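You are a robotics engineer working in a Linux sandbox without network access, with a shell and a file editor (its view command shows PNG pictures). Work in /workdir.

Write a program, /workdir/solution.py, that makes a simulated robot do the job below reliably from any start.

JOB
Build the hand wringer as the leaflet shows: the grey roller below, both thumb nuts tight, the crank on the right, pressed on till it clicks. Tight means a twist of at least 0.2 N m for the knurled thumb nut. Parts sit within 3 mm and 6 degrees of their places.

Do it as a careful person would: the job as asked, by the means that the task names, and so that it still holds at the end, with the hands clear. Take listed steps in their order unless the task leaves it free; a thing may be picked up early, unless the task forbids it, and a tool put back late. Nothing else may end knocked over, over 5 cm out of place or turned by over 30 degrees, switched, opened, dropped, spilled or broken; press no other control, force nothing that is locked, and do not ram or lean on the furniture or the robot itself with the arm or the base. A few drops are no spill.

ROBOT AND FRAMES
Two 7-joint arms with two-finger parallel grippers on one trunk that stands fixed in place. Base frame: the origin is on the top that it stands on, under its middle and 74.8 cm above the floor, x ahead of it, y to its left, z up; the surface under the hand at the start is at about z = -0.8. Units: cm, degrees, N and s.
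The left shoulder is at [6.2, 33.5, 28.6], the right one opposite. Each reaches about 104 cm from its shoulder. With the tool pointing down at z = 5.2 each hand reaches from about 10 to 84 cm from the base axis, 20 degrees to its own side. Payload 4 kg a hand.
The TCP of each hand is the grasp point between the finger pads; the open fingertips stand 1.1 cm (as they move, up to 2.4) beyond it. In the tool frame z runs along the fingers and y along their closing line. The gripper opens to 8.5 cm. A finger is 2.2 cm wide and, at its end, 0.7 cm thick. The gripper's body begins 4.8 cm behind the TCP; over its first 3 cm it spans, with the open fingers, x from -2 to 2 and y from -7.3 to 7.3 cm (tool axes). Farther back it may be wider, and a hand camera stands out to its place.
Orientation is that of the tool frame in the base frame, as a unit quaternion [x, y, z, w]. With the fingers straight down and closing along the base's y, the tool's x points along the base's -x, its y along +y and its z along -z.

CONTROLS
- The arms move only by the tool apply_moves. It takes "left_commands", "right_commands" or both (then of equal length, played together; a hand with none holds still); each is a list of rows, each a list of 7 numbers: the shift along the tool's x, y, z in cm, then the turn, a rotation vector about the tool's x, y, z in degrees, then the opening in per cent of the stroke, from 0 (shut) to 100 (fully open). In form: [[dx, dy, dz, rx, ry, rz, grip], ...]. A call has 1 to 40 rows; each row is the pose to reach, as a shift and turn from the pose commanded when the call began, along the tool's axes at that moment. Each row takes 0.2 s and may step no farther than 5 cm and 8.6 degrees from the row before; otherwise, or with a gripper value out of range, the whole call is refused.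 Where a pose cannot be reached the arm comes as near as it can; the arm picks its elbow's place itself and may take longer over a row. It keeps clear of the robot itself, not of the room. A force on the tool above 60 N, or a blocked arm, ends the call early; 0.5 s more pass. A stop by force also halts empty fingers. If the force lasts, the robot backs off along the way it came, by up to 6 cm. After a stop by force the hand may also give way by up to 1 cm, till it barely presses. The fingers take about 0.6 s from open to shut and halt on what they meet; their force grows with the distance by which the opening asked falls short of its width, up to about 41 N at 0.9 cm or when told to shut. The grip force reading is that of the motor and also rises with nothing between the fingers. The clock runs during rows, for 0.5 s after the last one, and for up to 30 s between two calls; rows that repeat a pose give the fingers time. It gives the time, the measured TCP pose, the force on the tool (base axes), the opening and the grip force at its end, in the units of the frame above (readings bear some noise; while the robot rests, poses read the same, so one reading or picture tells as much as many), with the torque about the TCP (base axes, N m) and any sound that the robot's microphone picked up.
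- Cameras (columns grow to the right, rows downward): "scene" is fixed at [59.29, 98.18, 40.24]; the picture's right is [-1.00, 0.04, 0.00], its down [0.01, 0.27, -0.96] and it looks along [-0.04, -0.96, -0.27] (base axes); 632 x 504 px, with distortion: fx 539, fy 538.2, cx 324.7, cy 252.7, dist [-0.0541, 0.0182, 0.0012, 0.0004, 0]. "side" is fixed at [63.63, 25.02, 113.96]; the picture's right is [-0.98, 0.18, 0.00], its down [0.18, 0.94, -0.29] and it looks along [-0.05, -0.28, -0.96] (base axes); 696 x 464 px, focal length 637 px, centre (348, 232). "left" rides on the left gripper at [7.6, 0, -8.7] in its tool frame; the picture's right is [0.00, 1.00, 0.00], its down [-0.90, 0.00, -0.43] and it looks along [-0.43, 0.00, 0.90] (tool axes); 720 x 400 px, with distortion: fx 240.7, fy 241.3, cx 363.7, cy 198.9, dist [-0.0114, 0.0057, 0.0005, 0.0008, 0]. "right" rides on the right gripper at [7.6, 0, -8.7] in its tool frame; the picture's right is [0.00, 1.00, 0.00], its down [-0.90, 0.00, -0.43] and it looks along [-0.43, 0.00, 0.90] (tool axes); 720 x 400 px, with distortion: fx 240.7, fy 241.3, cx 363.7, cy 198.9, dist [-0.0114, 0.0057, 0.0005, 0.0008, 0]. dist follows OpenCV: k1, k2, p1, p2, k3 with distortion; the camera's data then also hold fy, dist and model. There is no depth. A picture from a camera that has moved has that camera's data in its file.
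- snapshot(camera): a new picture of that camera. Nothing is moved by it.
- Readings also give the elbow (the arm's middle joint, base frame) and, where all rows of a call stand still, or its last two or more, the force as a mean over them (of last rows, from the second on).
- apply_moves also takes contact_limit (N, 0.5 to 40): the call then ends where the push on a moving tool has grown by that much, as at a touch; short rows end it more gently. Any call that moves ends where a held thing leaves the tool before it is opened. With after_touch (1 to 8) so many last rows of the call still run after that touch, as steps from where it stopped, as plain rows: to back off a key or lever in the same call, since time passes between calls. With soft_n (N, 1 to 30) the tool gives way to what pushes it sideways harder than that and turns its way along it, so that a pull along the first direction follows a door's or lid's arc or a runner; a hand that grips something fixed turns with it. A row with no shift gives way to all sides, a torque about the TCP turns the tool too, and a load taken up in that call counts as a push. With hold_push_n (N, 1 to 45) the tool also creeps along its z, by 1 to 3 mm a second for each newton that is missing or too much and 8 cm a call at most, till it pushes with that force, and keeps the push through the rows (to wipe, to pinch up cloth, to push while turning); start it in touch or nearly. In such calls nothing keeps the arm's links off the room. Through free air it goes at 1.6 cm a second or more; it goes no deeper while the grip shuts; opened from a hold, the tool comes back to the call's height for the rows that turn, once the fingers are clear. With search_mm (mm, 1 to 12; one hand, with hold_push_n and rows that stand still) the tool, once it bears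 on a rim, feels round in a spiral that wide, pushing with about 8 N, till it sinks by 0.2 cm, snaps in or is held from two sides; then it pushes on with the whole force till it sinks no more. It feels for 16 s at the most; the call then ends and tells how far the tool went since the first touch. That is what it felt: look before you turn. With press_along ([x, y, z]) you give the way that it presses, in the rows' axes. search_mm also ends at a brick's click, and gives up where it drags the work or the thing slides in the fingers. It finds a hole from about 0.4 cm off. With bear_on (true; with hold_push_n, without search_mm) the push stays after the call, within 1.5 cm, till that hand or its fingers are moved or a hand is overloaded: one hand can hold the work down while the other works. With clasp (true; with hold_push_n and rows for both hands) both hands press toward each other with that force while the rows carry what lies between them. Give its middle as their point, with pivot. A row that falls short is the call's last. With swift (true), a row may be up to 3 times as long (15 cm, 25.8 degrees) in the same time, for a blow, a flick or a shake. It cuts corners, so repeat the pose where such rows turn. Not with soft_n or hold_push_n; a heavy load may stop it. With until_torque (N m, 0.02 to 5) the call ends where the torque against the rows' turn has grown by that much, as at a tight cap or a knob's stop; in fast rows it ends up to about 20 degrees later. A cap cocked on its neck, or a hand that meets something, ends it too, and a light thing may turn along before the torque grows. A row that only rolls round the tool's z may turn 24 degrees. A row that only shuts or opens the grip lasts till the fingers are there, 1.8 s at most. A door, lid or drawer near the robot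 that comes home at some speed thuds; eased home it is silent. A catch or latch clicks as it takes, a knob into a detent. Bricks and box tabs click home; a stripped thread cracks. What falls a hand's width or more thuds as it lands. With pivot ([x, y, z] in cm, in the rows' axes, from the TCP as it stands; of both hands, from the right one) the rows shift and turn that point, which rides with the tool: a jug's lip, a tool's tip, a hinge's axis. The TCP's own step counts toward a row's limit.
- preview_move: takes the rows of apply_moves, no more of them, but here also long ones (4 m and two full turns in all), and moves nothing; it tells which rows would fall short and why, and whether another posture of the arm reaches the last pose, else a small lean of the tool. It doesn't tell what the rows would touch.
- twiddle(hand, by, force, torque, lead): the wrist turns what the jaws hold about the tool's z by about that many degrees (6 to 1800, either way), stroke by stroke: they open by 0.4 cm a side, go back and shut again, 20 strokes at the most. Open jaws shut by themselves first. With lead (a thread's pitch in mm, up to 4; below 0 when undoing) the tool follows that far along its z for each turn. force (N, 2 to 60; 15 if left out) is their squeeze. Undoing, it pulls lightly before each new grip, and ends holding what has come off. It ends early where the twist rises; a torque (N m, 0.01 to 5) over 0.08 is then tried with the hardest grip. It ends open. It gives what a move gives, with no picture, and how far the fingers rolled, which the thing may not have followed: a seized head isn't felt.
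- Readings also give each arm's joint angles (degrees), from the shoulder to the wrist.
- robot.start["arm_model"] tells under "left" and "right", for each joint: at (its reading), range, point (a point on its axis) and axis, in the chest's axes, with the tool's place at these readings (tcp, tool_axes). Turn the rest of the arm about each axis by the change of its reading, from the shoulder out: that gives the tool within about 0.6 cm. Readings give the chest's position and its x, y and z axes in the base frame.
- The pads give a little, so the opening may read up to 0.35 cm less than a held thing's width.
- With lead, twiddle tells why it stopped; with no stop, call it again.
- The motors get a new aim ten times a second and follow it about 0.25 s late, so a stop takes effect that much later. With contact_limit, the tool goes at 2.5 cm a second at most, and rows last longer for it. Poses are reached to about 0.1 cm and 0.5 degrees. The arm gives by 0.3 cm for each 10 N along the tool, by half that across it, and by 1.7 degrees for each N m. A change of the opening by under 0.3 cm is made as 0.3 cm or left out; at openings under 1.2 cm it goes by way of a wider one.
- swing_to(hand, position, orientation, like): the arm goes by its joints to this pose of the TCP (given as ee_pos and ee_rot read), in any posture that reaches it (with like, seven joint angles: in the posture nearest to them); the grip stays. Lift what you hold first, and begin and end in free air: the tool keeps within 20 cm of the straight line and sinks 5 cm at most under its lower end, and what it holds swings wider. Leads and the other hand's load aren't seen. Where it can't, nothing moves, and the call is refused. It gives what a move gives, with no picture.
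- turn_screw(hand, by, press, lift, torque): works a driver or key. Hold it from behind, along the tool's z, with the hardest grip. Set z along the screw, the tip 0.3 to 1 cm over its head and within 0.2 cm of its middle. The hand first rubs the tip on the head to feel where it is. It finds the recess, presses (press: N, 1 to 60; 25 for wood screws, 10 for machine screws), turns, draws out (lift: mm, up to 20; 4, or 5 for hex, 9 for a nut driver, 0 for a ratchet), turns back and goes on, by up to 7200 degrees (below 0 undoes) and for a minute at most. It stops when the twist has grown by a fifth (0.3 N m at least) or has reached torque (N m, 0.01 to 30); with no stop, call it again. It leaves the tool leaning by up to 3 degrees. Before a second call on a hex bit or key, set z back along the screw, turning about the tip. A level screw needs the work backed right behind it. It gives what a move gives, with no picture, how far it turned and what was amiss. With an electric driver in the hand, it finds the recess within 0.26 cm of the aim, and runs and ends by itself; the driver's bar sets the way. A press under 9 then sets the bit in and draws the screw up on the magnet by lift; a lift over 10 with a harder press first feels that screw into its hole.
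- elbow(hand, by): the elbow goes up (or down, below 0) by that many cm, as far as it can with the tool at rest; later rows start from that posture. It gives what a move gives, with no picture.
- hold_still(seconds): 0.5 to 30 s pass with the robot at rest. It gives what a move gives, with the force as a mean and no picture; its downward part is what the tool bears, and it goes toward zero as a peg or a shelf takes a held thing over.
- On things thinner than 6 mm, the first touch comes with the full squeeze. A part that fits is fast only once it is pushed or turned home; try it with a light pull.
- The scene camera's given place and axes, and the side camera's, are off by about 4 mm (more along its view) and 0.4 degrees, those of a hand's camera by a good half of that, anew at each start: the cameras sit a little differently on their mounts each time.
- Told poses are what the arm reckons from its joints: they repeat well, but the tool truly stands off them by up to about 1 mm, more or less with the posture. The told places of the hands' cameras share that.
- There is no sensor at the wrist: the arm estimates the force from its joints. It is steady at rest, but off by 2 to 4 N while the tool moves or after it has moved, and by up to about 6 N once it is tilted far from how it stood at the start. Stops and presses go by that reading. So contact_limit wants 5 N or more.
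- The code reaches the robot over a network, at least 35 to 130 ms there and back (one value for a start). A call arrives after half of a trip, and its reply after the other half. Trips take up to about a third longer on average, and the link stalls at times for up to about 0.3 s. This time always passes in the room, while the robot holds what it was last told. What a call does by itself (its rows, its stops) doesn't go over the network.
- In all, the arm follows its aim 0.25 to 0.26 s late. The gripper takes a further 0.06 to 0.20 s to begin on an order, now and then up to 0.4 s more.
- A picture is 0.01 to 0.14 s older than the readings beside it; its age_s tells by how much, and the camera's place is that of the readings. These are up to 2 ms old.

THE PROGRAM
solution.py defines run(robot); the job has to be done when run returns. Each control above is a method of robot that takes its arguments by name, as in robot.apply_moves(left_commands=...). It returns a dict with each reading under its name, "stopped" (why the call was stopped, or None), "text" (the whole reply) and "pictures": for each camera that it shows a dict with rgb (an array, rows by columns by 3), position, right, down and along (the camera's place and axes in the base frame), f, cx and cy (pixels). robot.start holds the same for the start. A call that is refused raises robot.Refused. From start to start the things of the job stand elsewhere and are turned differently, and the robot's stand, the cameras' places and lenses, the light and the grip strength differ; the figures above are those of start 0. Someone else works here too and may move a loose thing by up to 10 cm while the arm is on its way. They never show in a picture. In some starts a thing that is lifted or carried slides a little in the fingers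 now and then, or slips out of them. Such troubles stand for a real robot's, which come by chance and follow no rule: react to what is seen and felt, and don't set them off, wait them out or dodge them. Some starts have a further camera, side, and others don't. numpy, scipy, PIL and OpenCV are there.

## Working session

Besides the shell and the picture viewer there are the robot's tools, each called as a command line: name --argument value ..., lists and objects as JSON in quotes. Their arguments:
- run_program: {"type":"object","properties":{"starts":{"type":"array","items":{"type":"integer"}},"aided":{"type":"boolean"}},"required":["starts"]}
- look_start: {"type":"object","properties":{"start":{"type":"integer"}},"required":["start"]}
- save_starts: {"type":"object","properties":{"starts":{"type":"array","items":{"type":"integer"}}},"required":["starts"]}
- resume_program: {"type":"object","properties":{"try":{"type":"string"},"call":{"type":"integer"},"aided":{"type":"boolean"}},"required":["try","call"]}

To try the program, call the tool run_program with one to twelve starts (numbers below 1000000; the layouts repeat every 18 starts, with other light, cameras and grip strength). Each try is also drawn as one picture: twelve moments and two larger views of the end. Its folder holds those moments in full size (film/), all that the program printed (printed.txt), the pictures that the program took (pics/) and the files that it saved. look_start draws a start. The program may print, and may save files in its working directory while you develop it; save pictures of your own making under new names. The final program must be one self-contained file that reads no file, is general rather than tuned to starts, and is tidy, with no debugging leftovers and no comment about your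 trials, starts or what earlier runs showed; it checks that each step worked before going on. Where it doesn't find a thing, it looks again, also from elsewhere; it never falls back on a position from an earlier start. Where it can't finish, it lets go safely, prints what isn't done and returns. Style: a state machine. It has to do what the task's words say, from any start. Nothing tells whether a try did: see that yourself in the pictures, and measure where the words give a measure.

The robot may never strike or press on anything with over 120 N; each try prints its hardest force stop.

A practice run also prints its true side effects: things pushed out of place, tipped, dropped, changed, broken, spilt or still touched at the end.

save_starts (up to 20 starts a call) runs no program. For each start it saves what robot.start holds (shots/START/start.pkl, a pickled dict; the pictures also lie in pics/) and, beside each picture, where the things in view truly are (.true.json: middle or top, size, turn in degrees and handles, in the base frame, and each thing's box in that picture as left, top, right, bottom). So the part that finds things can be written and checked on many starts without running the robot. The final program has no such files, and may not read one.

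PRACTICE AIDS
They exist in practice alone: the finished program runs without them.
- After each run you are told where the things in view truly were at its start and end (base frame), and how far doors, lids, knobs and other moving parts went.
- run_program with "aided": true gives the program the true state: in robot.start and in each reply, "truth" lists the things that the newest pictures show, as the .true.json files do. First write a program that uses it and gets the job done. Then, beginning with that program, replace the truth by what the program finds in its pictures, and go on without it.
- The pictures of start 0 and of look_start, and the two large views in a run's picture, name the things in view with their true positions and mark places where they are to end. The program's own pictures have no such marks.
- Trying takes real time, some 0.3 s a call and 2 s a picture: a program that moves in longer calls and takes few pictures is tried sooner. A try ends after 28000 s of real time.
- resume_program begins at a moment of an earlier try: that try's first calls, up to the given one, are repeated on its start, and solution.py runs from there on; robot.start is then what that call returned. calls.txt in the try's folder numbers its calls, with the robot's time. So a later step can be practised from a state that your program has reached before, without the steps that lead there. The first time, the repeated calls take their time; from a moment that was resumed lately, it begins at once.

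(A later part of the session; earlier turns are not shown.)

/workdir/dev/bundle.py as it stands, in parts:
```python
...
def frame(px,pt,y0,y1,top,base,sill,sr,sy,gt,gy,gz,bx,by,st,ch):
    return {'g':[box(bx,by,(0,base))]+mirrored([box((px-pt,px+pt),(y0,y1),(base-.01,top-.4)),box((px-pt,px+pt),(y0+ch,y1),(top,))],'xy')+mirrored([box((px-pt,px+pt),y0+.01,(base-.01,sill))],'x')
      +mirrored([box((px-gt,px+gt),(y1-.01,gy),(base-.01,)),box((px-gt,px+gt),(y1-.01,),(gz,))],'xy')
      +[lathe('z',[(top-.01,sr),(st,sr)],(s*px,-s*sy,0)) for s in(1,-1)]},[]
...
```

View /workdir/v/a.png

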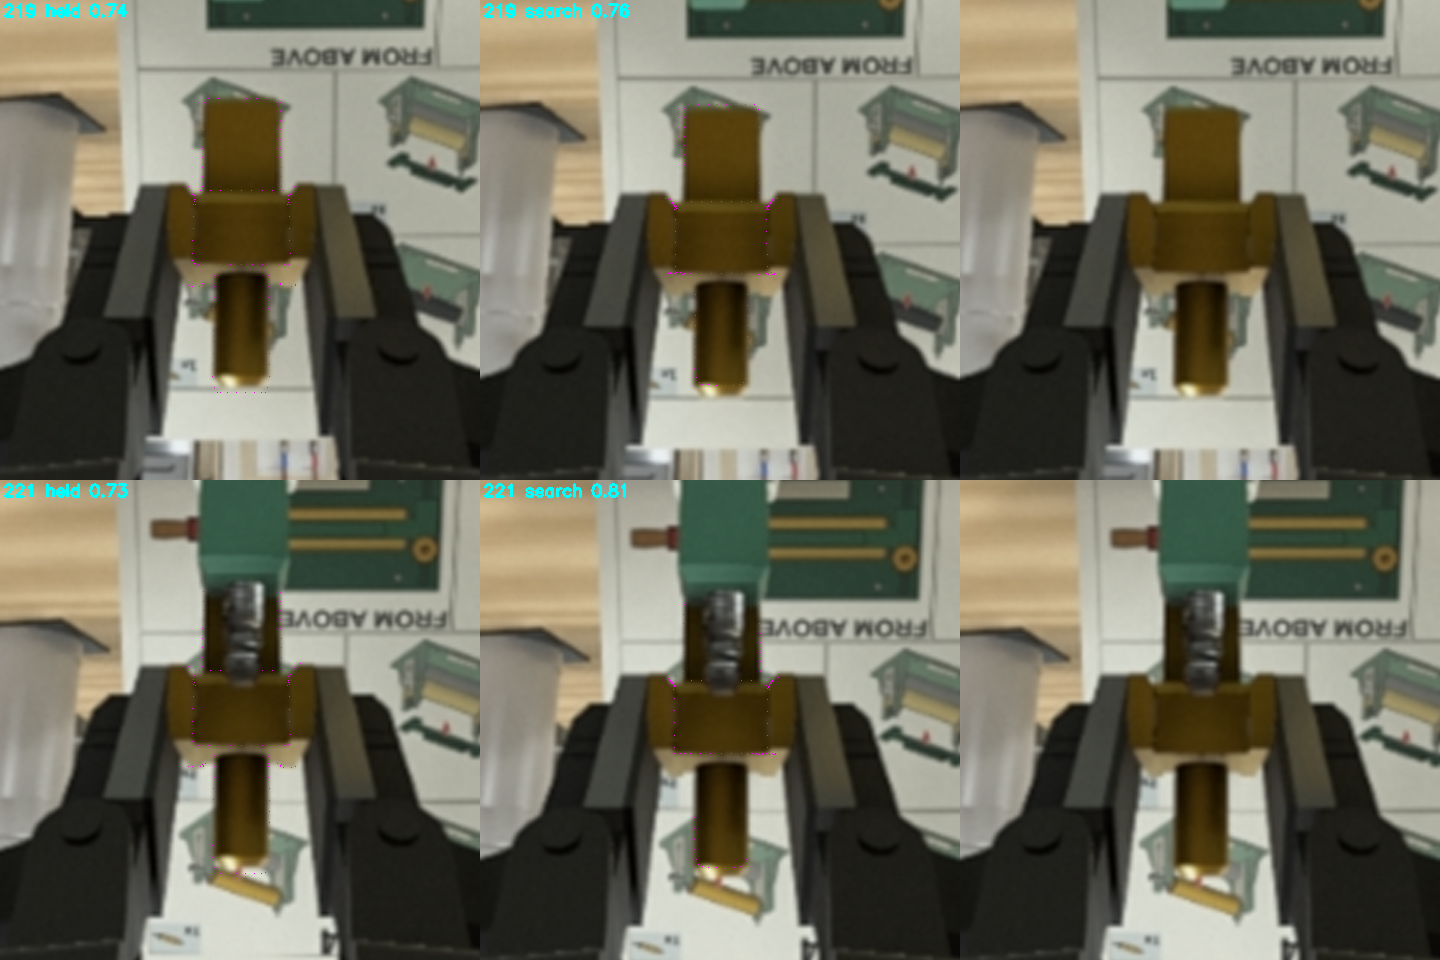

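run_program --starts '[259,260,261,262,263,264,265,267,268,269]'

```text
start 259: the program ran to its end; ended at 915 s after 381 calls; force stops 0; side effects: none; picture: runs/069_start259/film.png
truly, at the start (base frame, cm): bearing liner middle [62.1, 32.4, 4.7], turned 72.0 degrees; pressure block middle [90.0, 20.9, 3.1], turned 147.0 degrees; wringer spring middle [38.2, 3.1, 1.7], turned 19.0 degrees; bearing liner middle [71.8, 21.2, 4.7], turned 75.0 degrees; pressure block middle [19.7, 5.1, 3.1], turned 138.0 degrees; wringer spring middle [23.7, 22.1, 1.7], turned -159.0 degrees; grey roller middle [78.0, 26.6, 2.6], turned 89.0 degrees; yellow roller middle [32.0, 27.5, 2.6], turned 89.0 degrees; top bar middle [83.3, 1.8, 1.8], turned -91.0 degrees; knurled thumb nut middle [69.3, 33.0, 1.4], turned 78.0 degrees; knurled thumb nut middle [54.2, 26.7, 1.4], turned 130.0 degrees; wringer crank middle [27.5, 13.0, 1.7], turned -60.0 degrees; hand wringer leaflet middle [46.3, -11.1, 12.9], turned 178.0 degrees; wringer frame middle [54.2, 13.6, 8.4], turned 179.0 degrees; wringer board middle [54.3, 17.6, 1.2], turned 179.0 degrees
truly, at the end (base frame, cm): bearing liner middle [44.8, 13.9, 6.9], turned 179.0 degrees; pressure block middle [44.8, 13.8, 11.6], turned -1.0 degrees; wringer spring middle [63.8, 13.5, 13.4], turned -100.0 degrees; bearing liner middle [63.8, 13.5, 6.9], turned 179.0 degrees; pressure block middle [63.8, 13.5, 11.6], turned -1.0 degrees; wringer spring middle [44.8, 13.8, 13.4], turned 127.0 degrees; grey roller middle [54.4, 13.7, 4.6], turned -91.0 degrees; yellow roller middle [53.4, 13.7, 8.5], turned -92.0 degrees; top bar middle [54.2, 13.7, 15.8], turned -1.0 degrees; knurled thumb nut middle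 [63.7, 11.5, 16.3], turned 7.0 degrees; knurled thumb nut middle [44.8, 15.8, 16.3], turned -128.0 degrees; wringer crank middle [40.4, 14.1, 5.9], turned 88.0 degrees
The wringer is built.

start 260: the program ran to its end; ended at 872 s after 373 calls; force stops 0; side effects: none; picture: runs/069_start260/film.png
truly, at the start (base frame, cm): bearing liner middle [51.9, -22.2, 4.8], turned -168.0 degrees; pressure block middle [67.0, -20.3, 2.3], turned 80.0 degrees; wringer spring middle [55.8, 32.0, 1.8], turned -98.0 degrees; bearing liner middle [54.9, -10.8, 4.8], turned 118.0 degrees; pressure block middle [57.0, 38.8, 3.2], turned 19.0 degrees; wringer spring middle [49.0, 40.5, 1.8], turned -115.0 degrees; grey roller middle [60.3, -15.8, 2.7], turned -12.0 degrees; yellow roller middle [70.2, 29.2, 2.7], turned -12.0 degrees; top bar middle [36.8, -20.5, 1.9], turned -155.0 degrees; knurled thumb nut middle [67.8, -1.6, 1.6], turned -39.0 degrees; knurled thumb nut middle [71.7, 12.9, 1.6], turned -136.0 degrees; wringer crank middle [61.3, 33.9, 1.8], turned -123.0 degrees; hand wringer leaflet middle [25.6, 18.0, 13.1], turned 68.0 degrees; wringer frame middle [52.2, 10.1, 8.6], turned 78.0 degrees; wringer board middle [56.1, 9.2, 1.3], turned 78.0 degrees; canning lid middle [18.8, -53.8, 20.9], turned 158.0 degrees
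truly, at the end (base frame, cm): bearing liner middle [50.3, 0.8, 7.0], turned 78.0 degrees; pressure block middle [54.4, 19.3, 11.8], turned 78.0 degrees; wringer spring middle [54.4, 19.3, 13.6], turned -128.0 degrees; bearing liner middle [54.4, 19.4, 7.0], turned 78.0 degrees; pressure block middle [50.3, 0.7, 11.8], turned -102.0 degrees; wringer spring middle [50.3, 0.7, 13.6], turned -26.0 degrees; grey roller middle [52.4, 10.2, 4.7], turned -13.0 degrees; yellow roller middle [52.5, 11.0, 8.7], turned -11.0 degrees; top bar middle [52.3, 10.1, 16.0], turned -103.0 degrees; knurled thumb nut middle [48.4, 1.2, 16.4], turned -71.0 degrees; knurled thumb nut middle [56.3, 18.9, 16.4], turned -169.0 degrees; wringer crank middle [55.2, 23.7, 6.1], turned 168.0 degrees; jar sealer head middle [42.2, -68.2, 28.5], slid to 0.02 (shut 0.0, open 3.6); canning lid middle [18.8, -53.8, 20.9], turned 158.0 degrees; jar sealer pump middle [30.4, -68.6, 25.4], slid to -0.0 (shut 0.0, open 4.0); new plum jam jar middle [18.8, -53.8, 15.5], turned 158.0 degrees
truly, parts that move: jar sealer head slides from 0 (shut) to 36 (open) mm: 0.2 at the start, 0.2 to 0.2 on the way, 0.2 at the end; jar sealer pump slides from 0 (shut) to 40 (open) mm: -0 at the start, -0 to -0 on the way, -0 at the end
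The wringer is built.

start 261: the program ran to its end; ended at 994 s after 403 calls; force stops 0; side effects: none; picture: runs/069_start261/film.png
truly, at the start (base frame, cm): bearing liner middle [94.0, 20.2, 0.5], turned -87.0 degrees; pressure block middle [64.6, 20.0, 2.7], turned 71.0 degrees; wringer spring middle [31.9, 6.4, 1.3], turned 157.0 degrees; bearing liner middle [71.1, 15.2, 4.3], turned 12.0 degrees; pressure block middle [21.1, 6.5, 2.7], turned -105.0 degrees; wringer spring middle [17.7, 18.6, 1.3], turned 70.0 degrees; grey roller middle [73.9, 24.3, 2.2], turned 82.0 degrees; yellow roller middle [28.4, 31.1, 2.2], turned 82.0 degrees; top bar middle [88.3, 6.4, 1.2], turned 151.0 degrees; knurled thumb nut middle [58.5, 30.3, 1.1], turned -131.0 degrees; knurled thumb nut middle [47.8, 32.9, 1.1], turned -108.0 degrees; wringer crank middle [22.6, 13.6, 1.3], turned 55.0 degrees; hand wringer leaflet middle [39.8, -12.8, 12.6], turned 179.0 degrees; wringer frame middle [48.7, 14.5, 8.0], turned 172.0 degrees; wringer board middle [49.3, 18.4, 0.8], turned 172.0 degrees
truly, at the end (base frame, cm): bearing liner middle [39.3, 15.8, 6.5], turned 172.0 degrees; pressure block middle [58.1, 13.1, 11.3], turned 172.0 degrees; wringer spring middle [58.1, 13.2, 13.0], turned -5.0 degrees; bearing liner middle [58.1, 13.1, 6.5], turned -8.0 degrees; pressure block middle [39.3, 15.9, 11.3], turned 172.0 degrees; wringer spring middle [39.4, 15.9, 13.0], turned 129.0 degrees; grey roller middle [48.8, 14.5, 4.2], turned -98.0 degrees; yellow roller middle [47.7, 14.6, 8.2], turned -98.0 degrees; top bar middle [48.8, 14.5, 15.4], turned 171.0 degrees; knurled thumb nut middle [39.6, 17.8, 15.9], turned 67.0 degrees; knurled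 thumb nut middle [57.8, 11.2, 15.9], turned -51.0 degrees; wringer crank middle [34.8, 16.5, 5.5], turned 81.0 degrees
left spring: the fingers did not close on it as expected
The wringer is built.

start 262: the program ran to its end; ended at 937 s after 389 calls; force stops 0; side effects: none; picture: runs/069_start262/film.png
truly, at the start (base frame, cm): bearing liner middle [76.7, -15.9, 4.9], turned -43.0 degrees; pressure block middle [57.3, -6.4, 3.3], turned -43.0 degrees; wringer spring middle [28.8, 20.7, 1.9], turned 105.0 degrees; bearing liner middle [79.9, -22.2, 1.6], turned -113.0 degrees; pressure block middle [18.4, 8.1, 3.3], turned -75.0 degrees; wringer spring middle [24.1, 4.0, 1.9], turned 160.0 degrees; grey roller middle [70.8, -2.9, 2.8], turned 52.0 degrees; yellow roller middle [34.6, 25.6, 2.8], turned 52.0 degrees; top bar middle [61.5, -18.3, 2.0], turned 139.0 degrees; knurled thumb nut middle [58.0, 7.5, 1.6], turned 104.0 degrees; knurled thumb nut middle [49.3, 18.0, 1.6], turned 75.0 degrees; wringer crank middle [19.9, 18.1, 1.9], turned 132.0 degrees; hand wringer leaflet middle [36.3, -26.2, 13.2], turned 138.0 degrees; wringer frame middle [44.0, 1.1, 8.6], turned 142.0 degrees; wringer board middle [46.5, 4.2, 1.4], turned 142.0 degrees
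truly, at the end (base frame, cm): bearing liner middle [51.4, -4.8, 7.1], turned -38.0 degrees; pressure block middle [36.6, 7.0, 11.9], turned 142.0 degrees; wringer spring middle [51.5, -4.7, 13.6], turned -60.0 degrees; bearing liner middle [36.6, 7.0, 7.1], turned 142.0 degrees; pressure block middle [51.5, -4.8, 11.8], turned 142.0 degrees; wringer spring middle [36.7, 7.0, 13.6], turned 12.0 degrees; grey roller middle [44.1, 1.1, 4.8], turned 52.0 degrees; yellow roller middle [43.3, 1.6, 8.8], turned 51.0 degrees; top bar middle [43.9, 1.0, 16.0], turned 142.0 degrees; knurled thumb nut middle [50.3, -6.3, 16.5], turned 83.0 degrees; knurled thumb nut middle [37.7, 8.5, 16.5], turned 116.0 degrees; wringer crank middle [33.1, 9.7, 6.1], turned -129.0 degrees; hand wringer leaflet middle [36.3, -26.2, 13.2], turned 138.0 degrees
truly, parts that move: jar sealer head slides from 0 (shut) to 36 (open) mm: 0.2 at the start, 0.2 to 0.2 on the way, 0.2 at the end
The wringer is built.

start 263: the program ran to its end; ended at 998 s after 420 calls; force stops 0; side effects: none; picture: runs/069_start263/film.png
truly, at the start (base frame, cm): bearing liner middle [60.7, -31.0, 0.5], turned -4.0 degrees; pressure block middle [70.1, 10.1, 2.8], turned 152.0 degrees; wringer spring middle [46.3, 43.3, 1.4], turned -31.0 degrees; bearing liner middle [56.8, -12.9, 4.4], turned 88.0 degrees; pressure block middle [61.5, 32.3, 2.8], turned 21.0 degrees; wringer spring middle [61.1, 27.8, 1.4], turned -175.0 degrees; grey roller middle [66.8, -11.8, 2.3], turned -2.0 degrees; yellow roller middle [68.8, 34.1, 2.3], turned -2.0 degrees; top bar middle [46.6, -13.5, 1.5], turned 94.0 degrees; knurled thumb nut middle [73.1, 4.8, 1.1], turned 77.0 degrees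; knurled thumb nut middle [73.2, 16.8, 1.1], turned 41.0 degrees; wringer crank middle [50.8, 39.1, 1.4], turned -73.0 degrees; hand wringer leaflet middle [26.0, 7.8, 12.6], turned 95.0 degrees; wringer frame middle [54.4, 12.2, 8.1], turned 88.0 degrees; canning lid middle [32.5, -56.4, 20.5], turned 168.0 degrees; wringer board middle [58.4, 12.0, 0.9], turned 88.0 degrees
truly, at the end (base frame, cm): bearing liner middle [54.9, 21.6, 6.6], turned 88.0 degrees; pressure block middle [54.1, 2.6, 11.3], turned -92.0 degrees; wringer spring middle [54.1, 2.6, 13.1], turned -31.0 degrees; bearing liner middle [54.1, 2.6, 6.6], turned -92.0 degrees; pressure block middle [54.9, 21.6, 11.3], turned 88.0 degrees; wringer spring middle [55.0, 21.6, 13.1], turned 96.0 degrees; grey roller middle [54.5, 12.1, 4.3], turned 178.0 degrees; yellow roller middle [54.5, 13.0, 8.2], turned 178.0 degrees; top bar middle [54.4, 12.1, 15.5], turned 87.0 degrees; knurled thumb nut middle [56.8, 21.6, 16.0], turned 160.0 degrees; knurled thumb nut middle [52.1, 2.7, 16.0], turned 7.0 degrees; wringer crank middle [55.1, 26.0, 5.6], turned -2.0 degrees; canning lid middle [32.5, -56.4, 20.5], turned 168.0 degrees; canning lid middle [22.5, -56.0, 20.5], turned 168.0 degrees; new plum jam jar middle [32.5, -56.4, 15.0], turned 168.0 degrees; jar sealer pump middle [46.4, -69.0, 24.9], slid to -0.0 (shut 0.0, open 4.0)
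truly, parts that move: jar sealer pump slides from 0 (shut) to 40 (open) mm: -0 at the start, -0 to -0 on the way, -0 at the end; jar sealer head slides from 0 (shut) to 36 (open) mm: 0.2 at the start, 0.2 to 0.2 on the way, 0.2 at the end
top bar: the fingers did not close on it as expected
right thumb nut: it slipped out of the fingers
The wringer is built.

start 264: the program ran to its end; ended at 1044 s after 420 calls; force stops 0; side effects: none; picture: runs/069_start264/film.png
truly, at the start (base frame, cm): bearing liner middle [90.9, 21.9, 0.2], turned 2.0 degrees; pressure block middle [64.3, 41.3, 0.8], turned -16.0 degrees; wringer spring middle [33.3, 22.2, 1.0], turned 89.0 degrees; bearing liner middle [75.4, 24.8, 4.0], turned 3.0 degrees; pressure block middle [18.4, 10.8, 2.4], turned -104.0 degrees; wringer spring middle [32.4, 17.4, 1.0], turned -143.0 degrees; grey roller middle [72.8, 32.2, 1.9], turned 89.0 degrees; yellow roller middle [26.7, 32.6, 1.9], turned 89.0 degrees; top bar middle [78.9, 14.4, 1.1], turned 7.0 degrees; knurled thumb nut middle [52.0, 34.2, 0.8], turned -80.0 degrees; knurled thumb nut middle [43.9, 32.0, 0.8], turned -152.0 degrees; wringer crank middle [18.3, 23.7, 1.0], turned 115.0 degrees; hand wringer leaflet middle [54.6, -8.5, 12.3], turned -170.0 degrees; wringer frame middle [49.1, 19.0, 7.8], turned 179.0 degrees; wringer board middle [49.2, 23.0, 0.5], turned 179.0 degrees
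truly, at the end (base frame, cm): bearing liner middle [39.7, 19.2, 6.2], turned -1.0 degrees; pressure block middle [39.6, 19.2, 11.0], turned 179.0 degrees; wringer spring middle [39.6, 19.3, 12.8], turned 179.0 degrees; bearing liner middle [58.6, 19.0, 6.2], turned -1.0 degrees; pressure block middle [58.6, 19.0, 11.0], turned -1.0 degrees; wringer spring middle [58.6, 19.0, 12.8], turned -22.0 degrees; grey roller middle [49.2, 19.1, 3.9], turned -91.0 degrees; yellow roller middle [48.2, 19.1, 7.9], turned -91.0 degrees; top bar middle [49.2, 19.1, 15.2], turned -1.0 degrees; knurled thumb nut middle [39.7, 21.1, 15.6], turned -73.0 degrees; knurled thumb nut middle [58.6, 17.0, 15.6], turned -161.0 degrees; wringer crank middle [35.2, 19.3, 5.3], turned 89.0 degrees
left spring: the fingers did not close on it as expected
The wringer is built.

start 265: the program ran to its end; ended at 935 s after 404 calls; force stops 0; side effects: none; picture: runs/069_start265/film.png
truly, at the start (base frame, cm): bearing liner middle [67.0, -19.3, 4.2], turned 88.0 degrees; pressure block middle [65.3, -11.9, 1.8], turned -54.0 degrees; wringer spring middle [13.5, 5.2, 1.2], turned 58.0 degrees; bearing liner middle [84.5, -22.2, 0.3], turned 149.0 degrees; pressure block middle [15.6, -0.3, 2.6], turned -149.0 degrees; wringer spring middle [33.9, 8.9, 1.2], turned -25.0 degrees; grey roller middle [70.6, -8.1, 2.1], turned 58.0 degrees; yellow roller middle [31.7, 16.5, 2.1], turned 58.0 degrees; top bar middle [64.4, -32.5, 1.3], turned -33.0 degrees; knurled thumb nut middle [59.2, 4.8, 0.9], turned -129.0 degrees; knurled thumb nut middle [49.1, 12.9, 0.9], turned -172.0 degrees; wringer crank middle [25.8, 10.0, 1.2], turned 70.0 degrees; wringer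 frame middle [43.6, -6.9, 7.9], turned 148.0 degrees; wringer board middle [45.7, -3.6, 0.7], turned 148.0 degrees; hand wringer leaflet middle [19.6, -22.8, 12.4], turned 148.0 degrees
truly, at the end (base frame, cm): bearing liner middle [51.6, -12.1, 6.4], turned 148.0 degrees; pressure block middle [35.6, -1.9, 11.1], turned -32.0 degrees; wringer spring middle [51.7, -12.0, 12.9], turned 43.0 degrees; bearing liner middle [35.6, -1.9, 6.4], turned -32.0 degrees; pressure block middle [51.6, -12.0, 11.1], turned 148.0 degrees; wringer spring middle [35.7, -1.8, 12.9], turned -70.0 degrees; grey roller middle [43.6, -7.0, 4.1], turned -122.0 degrees; yellow roller middle [42.8, -6.5, 8.0], turned -122.0 degrees; top bar middle [43.6, -6.9, 15.3], turned 148.0 degrees; knurled thumb nut middle [50.5, -13.7, 15.8], turned -7.0 degrees; knurled thumb nut middle [36.6, -0.2, 15.8], turned -171.0 degrees; wringer crank middle [31.9, 0.6, 5.4], turned 57.0 degrees
The wringer is built.

start 267: the program ran to its end; ended at 910 s after 385 calls; force stops 0; side effects: none; picture: runs/069_start267/film.png
truly, at the start (base frame, cm): bearing liner middle [57.8, 1.1, 4.8], turned 39.0 degrees; pressure block middle [58.2, 23.9, 2.3], turned 143.0 degrees; wringer spring middle [27.2, 21.9, 1.8], turned 56.0 degrees; bearing liner middle [73.3, 12.3, 4.8], turned -88.0 degrees; pressure block middle [28.6, 26.8, 3.2], turned 167.0 degrees; wringer spring middle [27.1, 17.2, 1.8], turned -65.0 degrees; grey roller middle [71.8, 6.4, 2.7], turned 57.0 degrees; yellow roller middle [33.1, 31.2, 2.7], turned 57.0 degrees; top bar middle [63.9, -6.8, 1.9], turned 70.0 degrees; knurled thumb nut middle [56.6, 15.3, 1.5], turned 73.0 degrees; knurled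 thumb nut middle [50.2, 26.8, 1.5], turned 4.0 degrees; wringer crank middle [15.8, 20.2, 1.8], turned -48.0 degrees; hand wringer leaflet middle [31.7, -16.6, 13.0], turned 155.0 degrees; wringer frame middle [44.8, 7.7, 8.5], turned 147.0 degrees; wringer board middle [47.0, 11.0, 1.3], turned 147.0 degrees
truly, at the end (base frame, cm): bearing liner middle [52.9, 2.5, 7.0], turned 147.0 degrees; pressure block middle [52.9, 2.5, 11.7], turned -33.0 degrees; wringer spring middle [37.0, 12.9, 13.5], turned -35.0 degrees; bearing liner middle [36.9, 12.8, 7.0], turned 147.0 degrees; pressure block middle [37.0, 12.8, 11.7], turned 147.0 degrees; wringer spring middle [52.8, 2.6, 13.5], turned -138.0 degrees; grey roller middle [45.0, 7.6, 4.7], turned 57.0 degrees; yellow roller middle [44.1, 8.1, 8.6], turned 57.0 degrees; top bar middle [45.0, 7.6, 15.9], turned 147.0 degrees; knurled thumb nut middle [38.0, 14.4, 16.4], turned -7.0 degrees; knurled thumb nut middle [51.9, 0.9, 16.4], turned 57.0 degrees; wringer crank middle [33.2, 15.1, 6.0], turned -133.0 degrees; hand wringer leaflet middle [31.7, -16.6, 13.0], turned 155.0 degrees
top bar: it slipped out of the fingers
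crank: no hand can back the frame up
The wringer is built.

start 268: the program ran to its end; ended at 864 s after 383 calls; force stops 0; side effects: none; picture: runs/069_start268/film.png
truly, at the start (base frame, cm): bearing liner middle [66.7, -14.1, 4.2], turned -82.0 degrees; pressure block middle [59.4, -13.4, 2.6], turned 168.0 degrees; wringer spring middle [27.0, 21.3, 1.2], turned -150.0 degrees; bearing liner middle [72.6, -23.5, 4.2], turned 39.0 degrees; pressure block middle [25.9, 5.1, 2.6], turned 11.0 degrees; wringer spring middle [13.7, 5.7, 1.2], turned 160.0 degrees; grey roller middle [70.0, -4.5, 2.1], turned 54.0 degrees; yellow roller middle [32.9, 22.7, 2.1], turned 54.0 degrees; top bar middle [48.0, -18.3, 1.3], turned -33.0 degrees; knurled thumb nut middle [64.0, 6.2, 1.0], turned -42.0 degrees; knurled thumb nut middle [55.6, 6.0, 1.0], turned -137.0 degrees; wringer crank middle [20.3, 13.9, 1.2], turned -105.0 degrees; hand wringer leaflet middle [22.0, -20.8, 12.5], turned 152.0 degrees; wringer frame middle [43.1, -1.5, 8.0], turned 144.0 degrees; wringer board middle [45.5, 1.8, 0.7], turned 144.0 degrees
truly, at the end (base frame, cm): bearing liner middle [35.5, 4.2, 6.4], turned -36.0 degrees; pressure block middle [50.9, -7.0, 11.2], turned -36.0 degrees; wringer spring middle [35.6, 4.3, 12.9], turned 71.0 degrees; bearing liner middle [50.9, -7.0, 6.4], turned -36.0 degrees; pressure block middle [35.5, 4.2, 11.2], turned -36.0 degrees; wringer spring middle [50.8, -7.0, 12.9], turned -34.0 degrees; grey roller middle [43.2, -1.4, 4.1], turned 54.0 degrees; yellow roller middle [42.3, -0.8, 8.1], turned 54.0 degrees; top bar middle [43.2, -1.4, 15.4], turned -36.0 degrees; knurled thumb nut middle [36.6,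 5.7, 15.8], turned 68.0 degrees; knurled thumb nut middle [49.7, -8.6, 15.8], turned -98.0 degrees; wringer crank middle [31.9, 6.8, 5.5], turned -126.0 degrees
right thumb nut: it slipped out of the fingers
The wringer is built.

start 269: the program ran to its end; ended at 943 s after 404 calls; force stops 0; side effects: none; picture: runs/069_start269/film.png
truly, at the start (base frame, cm): bearing liner middle [61.7, -4.5, 4.5], turned -38.0 degrees; pressure block middle [53.4, -16.0, 2.9], turned 24.0 degrees; wringer spring middle [55.5, 27.0, 1.5], turned -33.0 degrees; bearing liner middle [73.6, 9.5, 4.5], turned -71.0 degrees; pressure block middle [59.6, 32.1, 2.9], turned 24.0 degrees; wringer spring middle [48.0, 29.1, 1.5], turned -68.0 degrees; grey roller middle [65.9, -13.8, 2.4], turned -7.0 degrees; yellow roller middle [71.3, 31.9, 2.4], turned -7.0 degrees; top bar middle [36.2, -13.3, 1.4], turned 176.0 degrees; knurled thumb nut middle [67.0, 4.5, 1.3], turned 45.0 degrees; knurled thumb nut middle [76.1, 20.4, 1.3], turned -5.0 degrees; wringer crank middle [55.2, 47.2, 1.5], turned -141.0 degrees; hand wringer leaflet middle [29.3, 24.6, 12.8], turned 76.0 degrees; wringer frame middle [55.3, 11.1, 8.2], turned 83.0 degrees; canning lid middle [28.2, -55.6, 20.6], turned 163.0 degrees; new plum jam jar middle [28.2, -55.6, 15.2], turned 163.0 degrees
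truly, at the end (base frame, cm): bearing liner middle [54.2, 1.6, 6.7], turned -97.0 degrees; pressure block middle [56.5, 20.5, 11.5], turned 83.0 degrees; wringer spring middle [56.6, 20.4, 13.2], turned -175.0 degrees; bearing liner middle [56.5, 20.5, 6.7], turned -97.0 degrees; pressure block middle [54.2, 1.6, 11.4], turned 83.0 degrees; wringer spring middle [54.3, 1.6, 13.2], turned 82.0 degrees; grey roller middle [55.4, 11.0, 4.4], turned 173.0 degrees; yellow roller middle [55.4, 11.9, 8.4], turned 173.0 degrees; top bar middle [55.3, 11.1, 15.6], turned 83.0 degrees; knurled thumb nut middle [52.3, 1.9, 16.1], turned 84.0 degrees; knurled thumb nut middle [58.4, 20.3, 16.1], turned -39.0 degrees; wringer crank middle [57.1, 24.8, 5.7], turned -7.0 degrees; canning lid middle [28.2, -55.6, 20.6], turned 163.0 degrees; jar sealer head middle [52.9, -67.7, 28.2], slid to 0.02 (shut 0.0, open 3.6); jar sealer pump middle [41.1, -69.3, 25.1], slid to -0.0 (shut 0.0, open 4.0); new plum jam jar middle [28.2, -55.6, 15.2], turned 163.0 degrees
truly, parts that move: jar sealer head slides from 0 (shut) to 36 (open) mm: 0.2 at the start, 0.2 to 0.2 on the way, 0.2 at the end; jar sealer pump slides from 0 (shut) to 40 (open) mm: -0 at the start, -0 to -0 on the way, -0 at the end
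right pressure block: it slipped out of the fingers
The wringer is built.
```

```bash
cd /workdir; ls runs/069_start259 runs/069_start259/film | tr '\n' ' '; echo; cat runs/069_start259/printed.txt; python3 -c "
from PIL import Image
print(Image.open('runs/069_start259/film.png').size)"; tail -3 runs/069_start259/calls.txt | cut -c1-300; cat src/25_parts.py
```

```text
runs/069_start259: calls.txt film film.png pics printed.txt solution.py  runs/069_start259/film: 00_0s.png 01_26s.png 02_80s.png 03_108s.png 04_159s.png 05_203s.png 06_291s.png 07_367s.png 08_468s.png 09_584s.png 10_749s.png 11_915s.png 
The wringer is built.
(1280, 1000)
379 896.9 s snapshot
380 913.9 s apply_moves
381 914.9 s apply_moves

# ---------------------------------------------------------------- the wringer

POST_X, STUD_Y, FOOT_TOP, POST_TOP, STUD_TOP = 9.5, 1.95, 0.93, 13.95, 15.6
FOOT_HALF, BOARD_HALF, BOARD_THICKNESS = np.array([11.0, 6.0]), np.array([36.95, 15.95]), 0.9
BOARD_FITTINGS = (("holder", -18, 0.5), ("holder", 19, 0.5), ("cradle", -23.5, -9.5), ("cradle", 21.5, -9.5))
FRAME_ON_BOARD = shift(0, 4, 0)
THREAD_PITCH, THREAD_RUN, TIGHT = 0.1, 0.6, 0.2
TALLEST_PART = 8.5
UP = np.array([0, 0, 1.0])


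def roller_shape(paint, right_end):
    return Shape({paint: [lathe("x", [(-7.8, 1.8), (-7.6, 2), (7.6, 2), (7.8, 1.8)], sides=32)],
                  "steel": [lathe("x", [(-8.2, 0.9), (8.2, 0.9)], sides=16),
                            lathe("x", [(-10.72, 0.6), (right_end, 0.6)], sides=16)]}, spacing=0.4)


SHAPES = {
    "board": Shape({"board": [box(*BOARD_HALF, (-BOARD_THICKNESS, 0))]}, spacing=1.5),
    "leaflet": Shape({"white": [np.vstack([box(21.1, (-9.5, 4.0), (0,)), box(21.1, (5.5, 5.7), (26.4,))])]},
                     spacing=1.2),
    "frame": Shape({"green": [box(*FOOT_HALF, (0.15, FOOT_TOP))]
                    + mirrored([box((8.8, 10.2), (1.26, 2.65), (0.9, POST_TOP))], "xy")
                    + mirrored([box((8.8, 10.2), 1.3, (0.9, 2.2))], "x")
                    + mirrored([box((9.14, 9.86), (2.6, 5.5), (0.9,)), box((9.14, 9.86), (2.6,), (9.4,))], "xy"),
                    "steel": [lathe("z", [(POST_TOP - 0.02, 0.28), (STUD_TOP, 0.28)], (s * POST_X, -s * STUD_Y, 0), 12)
                              for s in (-1, 1)]}, spacing=0.35),
    "liner": Shape({"white": mirrored([box((0.75, 1.15), (0.63, 1.7), (0.35, 7.85)), box((0.86, 1.15), (0.63, 1.7), (0,)),
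                                       box((0.75, 1.05), (0.7, 1.7), (8.2,))], "xy")
                    + mirrored([box(0.8, (0.63, 1.2), (0.35, 7.85)), box(0.8, (0.7, 1.2), (8.2,)),
                                box(0.9, (0.63, 1.08), (0,))], "y")
                    + [box(1.15, 0.65, (0, 1.2))]}, spacing=0.3),
    "block": Shape({"gold": [box(0.69, 0.58, (0, 1.9)), box(0.77, 1.2, (1.87, 3.08)),
                             lathe("z", [(3.0, 0.475), (4.85, 0.475), (5, 0.41)], sides=16)]
                    + mirrored([box((0.75, 1.15), 1.7, (2.12, 2.83)), box((0.86, 1.15), 1.7, (1.87,)),
                                box((0.75, 1.05), 1.7, (3.08,))], "x")}, spacing=0.18),
    "spring": Shape({"coil": [lathe("z", [(0, 0.76), (0.13, 0.89), (2.07, 0.89), (2.2, 0.76)], sides=32)]}, spacing=0.15,
                    holes=[(lathe("z", [(z, 0.62)]), way * UP) for z, way in ((0.02, -1), (2.18, 1))]),
    "nut": Shape({"gold": [lathe("z", [(0.6, 1.24), (1.68, 1.24)], sides=36), lathe("z", [(0, 0.71), (0.62, 0.71)])]},
                 holes=[(lathe("z", [(1.68, 0.29)], sides=16), UP), (lathe("z", [(0, 0.38)], sides=16), -UP)],
                 spacing=0.16),
    "bar": Shape({"green": [box(8.42, 1.0, (0, 0.78)), box(5.2, 0.79, (0.76, 2.32))]
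                  + mirrored([box((8.4, 10.6), 2.8, (0, 0.78))], "x")}, spacing=0.3,
                 holes=[(lathe("z", [(z, 0.35)], (s * POST_X, -s * STUD_Y, 0)), way * UP)
                        for s in (-1, 1) for z, way in ((0, -1), (0.78, 1))]),
    "grey roller": roller_shape("slate", 10.72),
    "yellow roller": roller_shape("gold", 12.75),
    "crank": Shape({"red": [lathe("x", [(0, 1.17), (2.18, 1.17)], sides=32),
                            np.vstack([box((0, 0.77), 0.75, (-0.5,)),
                                       lathe("x", [(0, 0.78), (0.77, 0.78)], (0, 0, -5.55), 12)])],
                    "wood": [lathe("x", [(0.75, 0.58), (4.2, 0.93), (5.7, 0.8)], (0, 0, -5.55), 16)]},
                   holes=[(lathe("x", [(0, 0.76)]), np.array([-1.0, 0, 0]))], spacing=0.2),
    "floor": Shape({"white": [box(90, (-90, -20), (-1.2, -1))]}, spacing=30),
    "column": Shape({"white": [lathe("z", [(0, 5.0), (33, 5.0)], sides=12), box(5.6, 5.6, (-1, 0.3))]}, spacing=5),
    "mast": Shape({"white": [lathe("z", [(-1, 5.6), (8, 5.6)], sides=12), box((-9, 7.5), 4, (8, 12)),
                             box((-5, 2), 2, (12, 90))]}, spacing=5),
    "pad strip": Shape({"board": [box((1.09, 1.1), 0.26, (-3.78, -0.38))]}, spacing=0.1),
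    "holder": Shape({"wood": mirrored([box(1.4, (0.78, 1.58), (0, 2.1))], "y")}),
    "cradle": Shape({"wood": mirrored([box(5.05, (1.4, 1.9), (0, 0.5))], "y")}),
}
SPIN_AXIS = {"spring": 2, "nut": 2, "grey roller": 0, "yellow roller": 0}

# Where each part belongs in the frame's axes, in the leaflet's order, and the height at which it starts to go in.
Seat = namedtuple("Seat", "name kind position entry")
SIDES = (("left", -1), ("right", 1))
SEATS = (
    *(Seat(f"{name} liner", "liner", (side * POST_X, 0, 2.2), POST_TOP) for name, side in SIDES),
    Seat("grey roller", "grey roller", (0, 0, 3.97), POST_TOP + 0.6),
    Seat("yellow roller", "yellow roller", (0, 0, 7.97), POST_TOP + 0.6),
    *(Seat(f"{name} pressure block", "block", (side * POST_X, 0, 8.6), POST_TOP - 1.0) for name, side in SIDES),
    *(Seat(f"{name} spring", "spring", (side * POST_X, 0, 11.68), 13.6) for name, side in SIDES),
    Seat("top bar", "bar", (0, 0, 14.1), STUD_TOP),
    *(Seat(f"{name} thumb nut", "nut", (side * POST_X, -side * STUD_Y, 14.8), STUD_TOP) for name, side in SIDES),
    Seat("crank", "crank", (11.15, 0, 7.97), 12.8),
)


def seated_poses(seat):
    """A part's poses in its seat; the crank goes on with its arm pointing any way."""
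    return [shift(*seat.position) @ turn("x", angle) for angle in range(0, 360 if seat.kind == "crank" else 1, 15)]


def way_out(seat):
    """The direction, in the frame's axes, from which a part goes to its seat."""
    return np.array([1.0, 0, 0]) if seat.kind == "crank" else UP


def hover_distance(seat):
    """How far from its seat a part is clear of the whole frame."""
    return 4.5 if seat.kind == "crank" else STUD_TOP + 2.2 - seat.position[2]


def entry_distance(seat):
    return seat.entry - seat.position @ way_out(seat)
```

View /workdir/runs/069_start267/film.png

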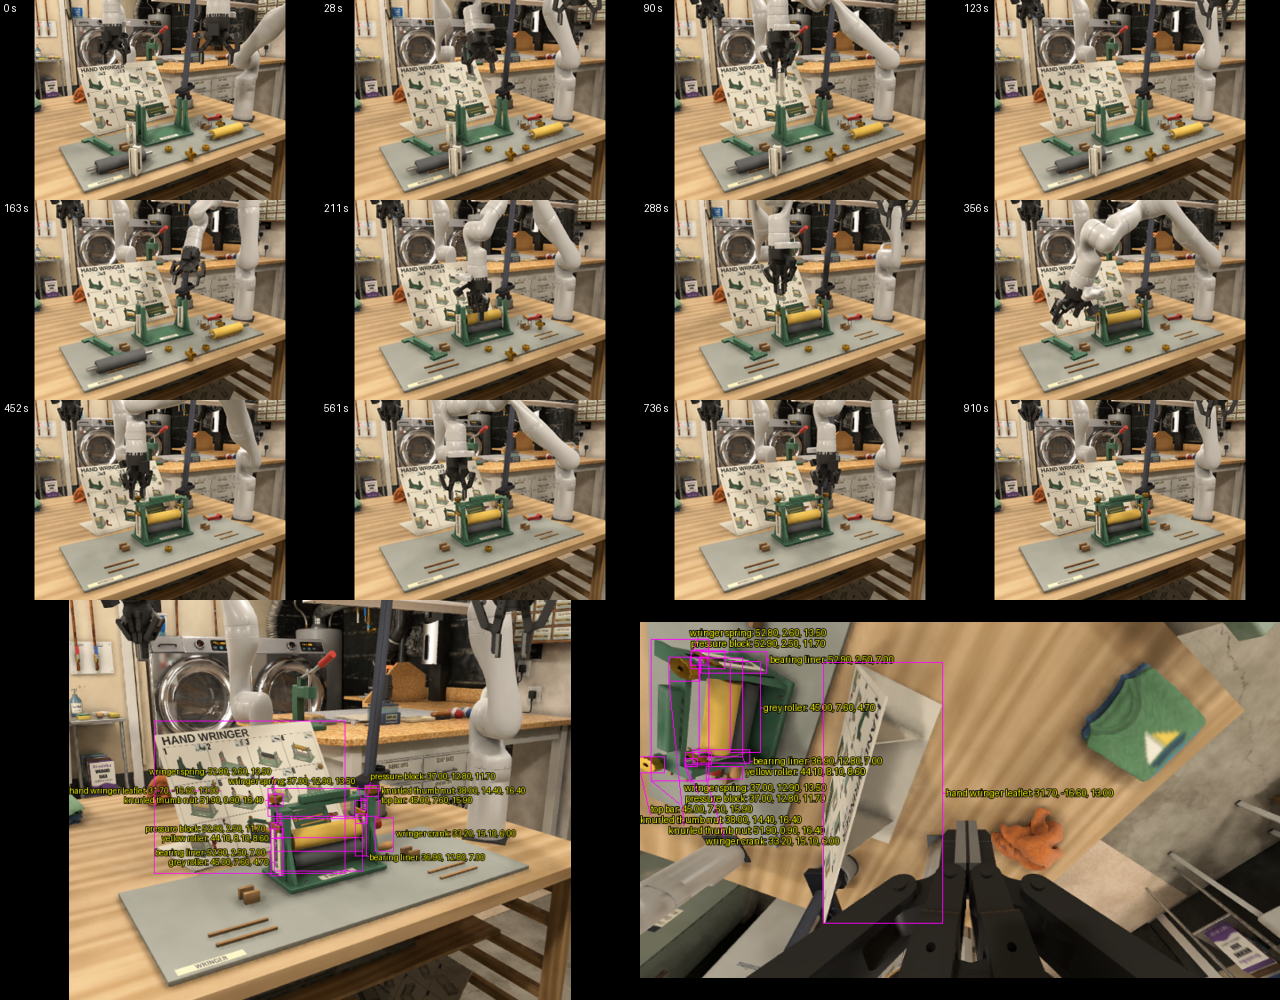

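```bash
cd /workdir/dev; cat > t.py <<'E'
import numpy as np,glob,cv2
# frame(start) x y z yaw ; liners, blocks, springs, grey, yellow, bar, nuts, crank (end)
D={259:((54.2,13.6,8.4,179),[(44.8,13.9,6.9,179),(63.8,13.5,6.9,179)],[(44.8,13.8,11.6,-1),(63.8,13.5,11.6,-1)],[(63.8,13.5,13.4),(44.8,13.8,13.4)],(54.4,13.7,4.6),(53.4,13.7,8.5),(54.2,13.7,15.8),[(63.7,11.5,16.3),(44.8,15.8,16.3)],(40.4,14.1,5.9)),
260:((52.2,10.1,8.6,78),[(50.3,.8,7.0),(54.4,19.4,7.0)],[(54.4,19.3,11.8),(50.3,.7,11.8)],[(54.4,19.3,13.6),(50.3,.7,13.6)],(52.4,10.2,4.7),(52.5,11.0,8.7),(52.3,10.1,16.0),[(48.4,1.2,16.4),(56.3,18.9,16.4)],(55.2,23.7,6.1)),
261:((48.7,14.5,8.0,172),[(39.3,15.8,6.5),(58.1,13.1,6.5)],[(58.1,13.1,11.3),(39.3,15.9,11.3)],[(58.1,13.2,13.0),(39.4,15.9,13.0)],(48.8,14.5,4.2),(47.7,14.6,8.2),(48.8,14.5,15.4),[(39.6,17.8,15.9),(57.8,11.2,15.9)],(34.8,16.5,5.5)),
262:((44.0,1.1,8.6,142),[(51.4,-4.8,7.1),(36.6,7.0,7.1)],[(36.6,7.0,11.9),(51.5,-4.8,11.8)],[(51.5,-4.7,13.6),(36.7,7.0,13.6)],(44.1,1.1,4.8),(43.3,1.6,8.8),(43.9,1.0,16.0),[(50.3,-6.3,16.5),(37.7,8.5,16.5)],(33.1,9.7,6.1)),
263:((54.4,12.2,8.1,88),[(54.9,21.6,6.6),(54.1,2.6,6.6)],[(54.1,2.6,11.3),(54.9,21.6,11.3)],[(54.1,2.6,13.1),(55.0,21.6,13.1)],(54.5,12.1,4.3),(54.5,13.0,8.2),(54.4,12.1,15.5),[(56.8,21.6,16.0),(52.1,2.7,16.0)],(55.1,26.0,5.6)),
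264:((49.1,19.0,7.8,179),[(39.7,19.2,6.2),(58.6,19.0,6.2)],[(39.6,19.2,11.0),(58.6,19.0,11.0)],[(39.6,19.3,12.8),(58.6,19.0,12.8)],(49.2,19.1,3.9),(48.2,19.1,7.9),(49.2,19.1,15.2),[(39.7,21.1,15.6),(58.6,17.0,15.6)],(35.2,19.3,5.3)),
265:((43.6,-6.9,7.9,148),[(51.6,-12.1,6.4),(35.6,-1.9,6.4)],[(35.6,-1.9,11.1),(51.6,-12.0,11.1)],[(51.7,-12.0,12.9),(35.7,-1.8,12.9)],(43.6,-7.0,4.1),(42.8,-6.5,8.0),(43.6,-6.9,15.3),[(50.5,-13.7,15.8),(36.6,-.2,15.8)],(31.9,.6,5.4)),
267:((44.8,7.7,8.5,147),[(52.9,2.5,7.0),(36.9,12.8,7.0)],[(52.9,2.5,11.7),(37.0,12.8,11.7)],[(37.0,12.9,13.5),(52.8,2.6,13.5)],(45.0,7.6,4.7),(44.1,8.1,8.6),(45.0,7.6,15.9),[(38.0,14.4,16.4),(51.9,.9,16.4)],(33.2,15.1,6.0)),
268:((43.1,-1.5,8.0,144),[(35.5,4.2,6.4),(50.9,-7.0,6.4)],[(50.9,-7.0,11.2),(35.5,4.2,11.2)],[(35.6,4.3,12.9),(50.8,-7.0,12.9)],(43.2,-1.4,4.1),(42.3,-.8,8.1),(43.2,-1.4,15.4),[(36.6,5.7,15.8),(49.7,-8.6,15.8)],(31.9,6.8,5.5)),
269:((55.3,11.1,8.2,83),[(54.2,1.6,6.7),(56.5,20.5,6.7)],[(56.5,20.5,11.5),(54.2,1.6,11.4)],[(56.6,20.4,13.2),(54.3,1.6,13.2)],(55.4,11.0,4.4),(55.4,11.9,8.4),(55.3,11.1,15.6),[(52.3,1.9,16.1),(58.4,20.3,16.1)],(57.1,24.8,5.7))}
np.set_printoptions(precision=1,suppress=True,linewidth=250,floatmode='fixed')
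for s,(F,L,B,S,G,Y,T,N,C) in D.items():
    L=np.array([l[:3] for l in L]);o=np.r_[L.mean(0)[:2],F[2]-7.8];u=(L[0]-L[1])[:2];u/=np.linalg.norm(u);a=np.radians(F[3]);u*=np.sign(u@[np.cos(a),np.sin(a)])
    R=np.array([[u[0],u[1],0],[-u[1],u[0],0],[0,0,1]]);f=lambda p:R@(np.array(p[:3])-o)
    print(s,'moved %.1f'%np.linalg.norm(o[:2]-F[:2]),'L',f(L[0]),'B',*map(f,B),'S',*map(f,S),'G',f(G),'Y',f(Y),'T',f(T),'N',*map(f,N),'C',f(C))
ims=[]
for s in D:
    fs=sorted(glob.glob(f'/workdir/runs/069_start{s}/pics/*.png'),key=lambda f:int(f.split('/')[-1].split('_')[0]))
    a=cv2.imread(sorted(glob.glob(f'/workdir/runs/069_start{s}/film/*.png'))[-1]);h,w=a.shape[:2];a=cv2.resize(a[int(h*.38):int(h*.82),int(w*.28):int(w*.75)],(400,300),interpolation=cv2.INTER_CUBIC)
    b=cv2.imread(fs[-1])[0:300,160:560];im=np.hstack([a,b]).copy();cv2.putText(im,str(s),(3,18),0,.6,(0,255,255),2);ims.append(im)
cv2.imwrite('/workdir/v/a.png',np.vstack([np.hstack(ims[i:i+2]) for i in range(0,10,2)]))
E
python3 t.py; cd ..; for s in 259 260 261 262 263 264 265 267 268 269; do echo $s $(grep -c twiddle runs/069_start$s/calls.txt) $(cmp solution.py runs/069_start$s/solution.py && echo same); done; grep twiddle runs/069_start259/calls.txt | cut -c1-200
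```

```text
259 moved 0.1 L [ 9.5 -0.0  6.3] B [ 9.5  0.1 11.0] [-9.5 -0.0 11.0] S [-9.5 -0.0 12.8] [ 9.5  0.1 12.8] G [-0.1 -0.0  4.0] Y [0.9 0.0 7.9] T [ 0.1  0.0 15.2] N [-9.4  2.0 15.7] [ 9.5 -1.9 15.7] C [13.9 -0.1  5.3]
260 moved 0.1 L [-9.5 -0.0  6.2] B [ 9.4 -0.0 11.0] [-9.6 -0.0 11.0] S [ 9.4 -0.0 12.8] [-9.6 -0.0 12.8] G [ 0.1 -0.0  3.9] Y [0.9 0.0 7.9] T [-0.0  0.0 15.2] N [-9.5  1.9 15.6] [ 9.4 -2.0 15.6] C [13.9  0.1  5.3]
261 moved 0.1 L [ 9.5 -0.0  6.3] B [-9.5 -0.0 11.1] [ 9.5 -0.1 11.1] S [-9.5 -0.1 12.8] [ 9.4 -0.1 12.8] G [-0.1 -0.1  4.0] Y [ 1.0 -0.0  8.0] T [-0.1 -0.1 15.2] N [ 9.5 -2.0 15.7] [-9.5  1.9 15.7] C [14.1 -0.1  5.3]
262 moved 0.0 L [-9.5 -0.0  6.3] B [ 9.5  0.0 11.1] [-9.5 -0.1 11.0] S [-9.5 -0.1 12.8] [ 9.4 -0.1 12.8] G [-0.1 -0.1  4.0] Y [0.9 0.0 8.0] T [ 0.0  0.1 15.2] N [-9.5  1.9 15.7] [ 9.5 -1.9 15.7] C [13.9  0.1  5.3]
263 moved 0.1 L [ 9.5 -0.0  6.3] B [-9.5 -0.0 11.0] [ 9.5 -0.0 11.0] S [-9.5 -0.0 12.8] [ 9.5 -0.1 12.8] G [-0.0 -0.0  4.0] Y [0.9 0.0 7.9] T [-0.0  0.1 15.2] N [ 9.6 -1.9 15.7] [-9.5  2.0 15.7] C [13.9 -0.0  5.3]
264 moved 0.1 L [9.5 0.0 6.2] B [ 9.6  0.0 11.0] [-9.5  0.0 11.0] S [ 9.6 -0.1 12.8] [-9.5  0.0 12.8] G [-0.0 -0.0  3.9] Y [0.9 0.0 7.9] T [-0.0 -0.0 15.2] N [ 9.5 -1.9 15.6] [-9.5  2.0 15.6] C [14.0 -0.1  5.3]
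265 moved 0.1 L [-9.5  0.0  6.3] B [ 9.5  0.0 11.0] [-9.4 -0.1 11.0] S [-9.5 -0.1 12.8] [ 9.5 -0.1 12.8] G [0.0 0.0 4.0] Y [0.9 0.0 7.9] T [ 0.1 -0.1 15.2] N [-9.4  1.9 15.7] [ 9.6 -2.0 15.7] C [14.0 -0.1  5.3]
267 moved 0.1 L [-9.5  0.0  6.3] B [-9.5  0.0 11.0] [ 9.4 -0.1 11.0] S [ 9.5 -0.1 12.8] [-9.4 -0.0 12.8] G [-0.1 -0.0  4.0] Y [0.9 0.1 7.9] T [-0.1 -0.0 15.2] N [ 9.5 -1.9 15.7] [-9.5  1.9 15.7] C [13.9  0.1  5.3]
268 moved 0.1 L [9.5 0.0 6.2] B [-9.5  0.0 11.0] [ 9.5  0.0 11.0] S [ 9.5 -0.1 12.7] [-9.4  0.1 12.7] G [0.0 0.0 3.9] Y [1.1 0.0 7.9] T [ 0.0  0.0 15.2] N [ 9.5 -1.9 15.6] [-9.5  2.0 15.6] C [14.0  0.0  5.3]
269 moved 0.1 L [-9.5 -0.0  6.3] B [ 9.5  0.0 11.1] [-9.5 -0.0 11.0] S [ 9.4 -0.1 12.8] [-9.5 -0.1 12.8] G [-0.0 -0.1  4.0] Y [0.8 0.1 8.0] T [ 0.0  0.1 15.2] N [-9.5  1.9 15.7] [ 9.6 -1.9 15.7] C [13.9 -0.1  5.3]
259 12 same
260 12 same
261 16 same
262 10 same
263 13 same
264 17 same
265 10 same
267 15 same
268 12 same
269 9 same
237 551.8 s twiddle
242 566.2 s twiddle
247 580.5 s twiddle
252 594.8 s twiddle
257 614.0 s twiddle
258 627.1 s twiddle
318 749.3 s twiddle
323 763.5 s twiddle
328 777.5 s twiddle
333 791.7 s twiddle
338 809.6 s twiddle
339 822.6 s twiddle
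```

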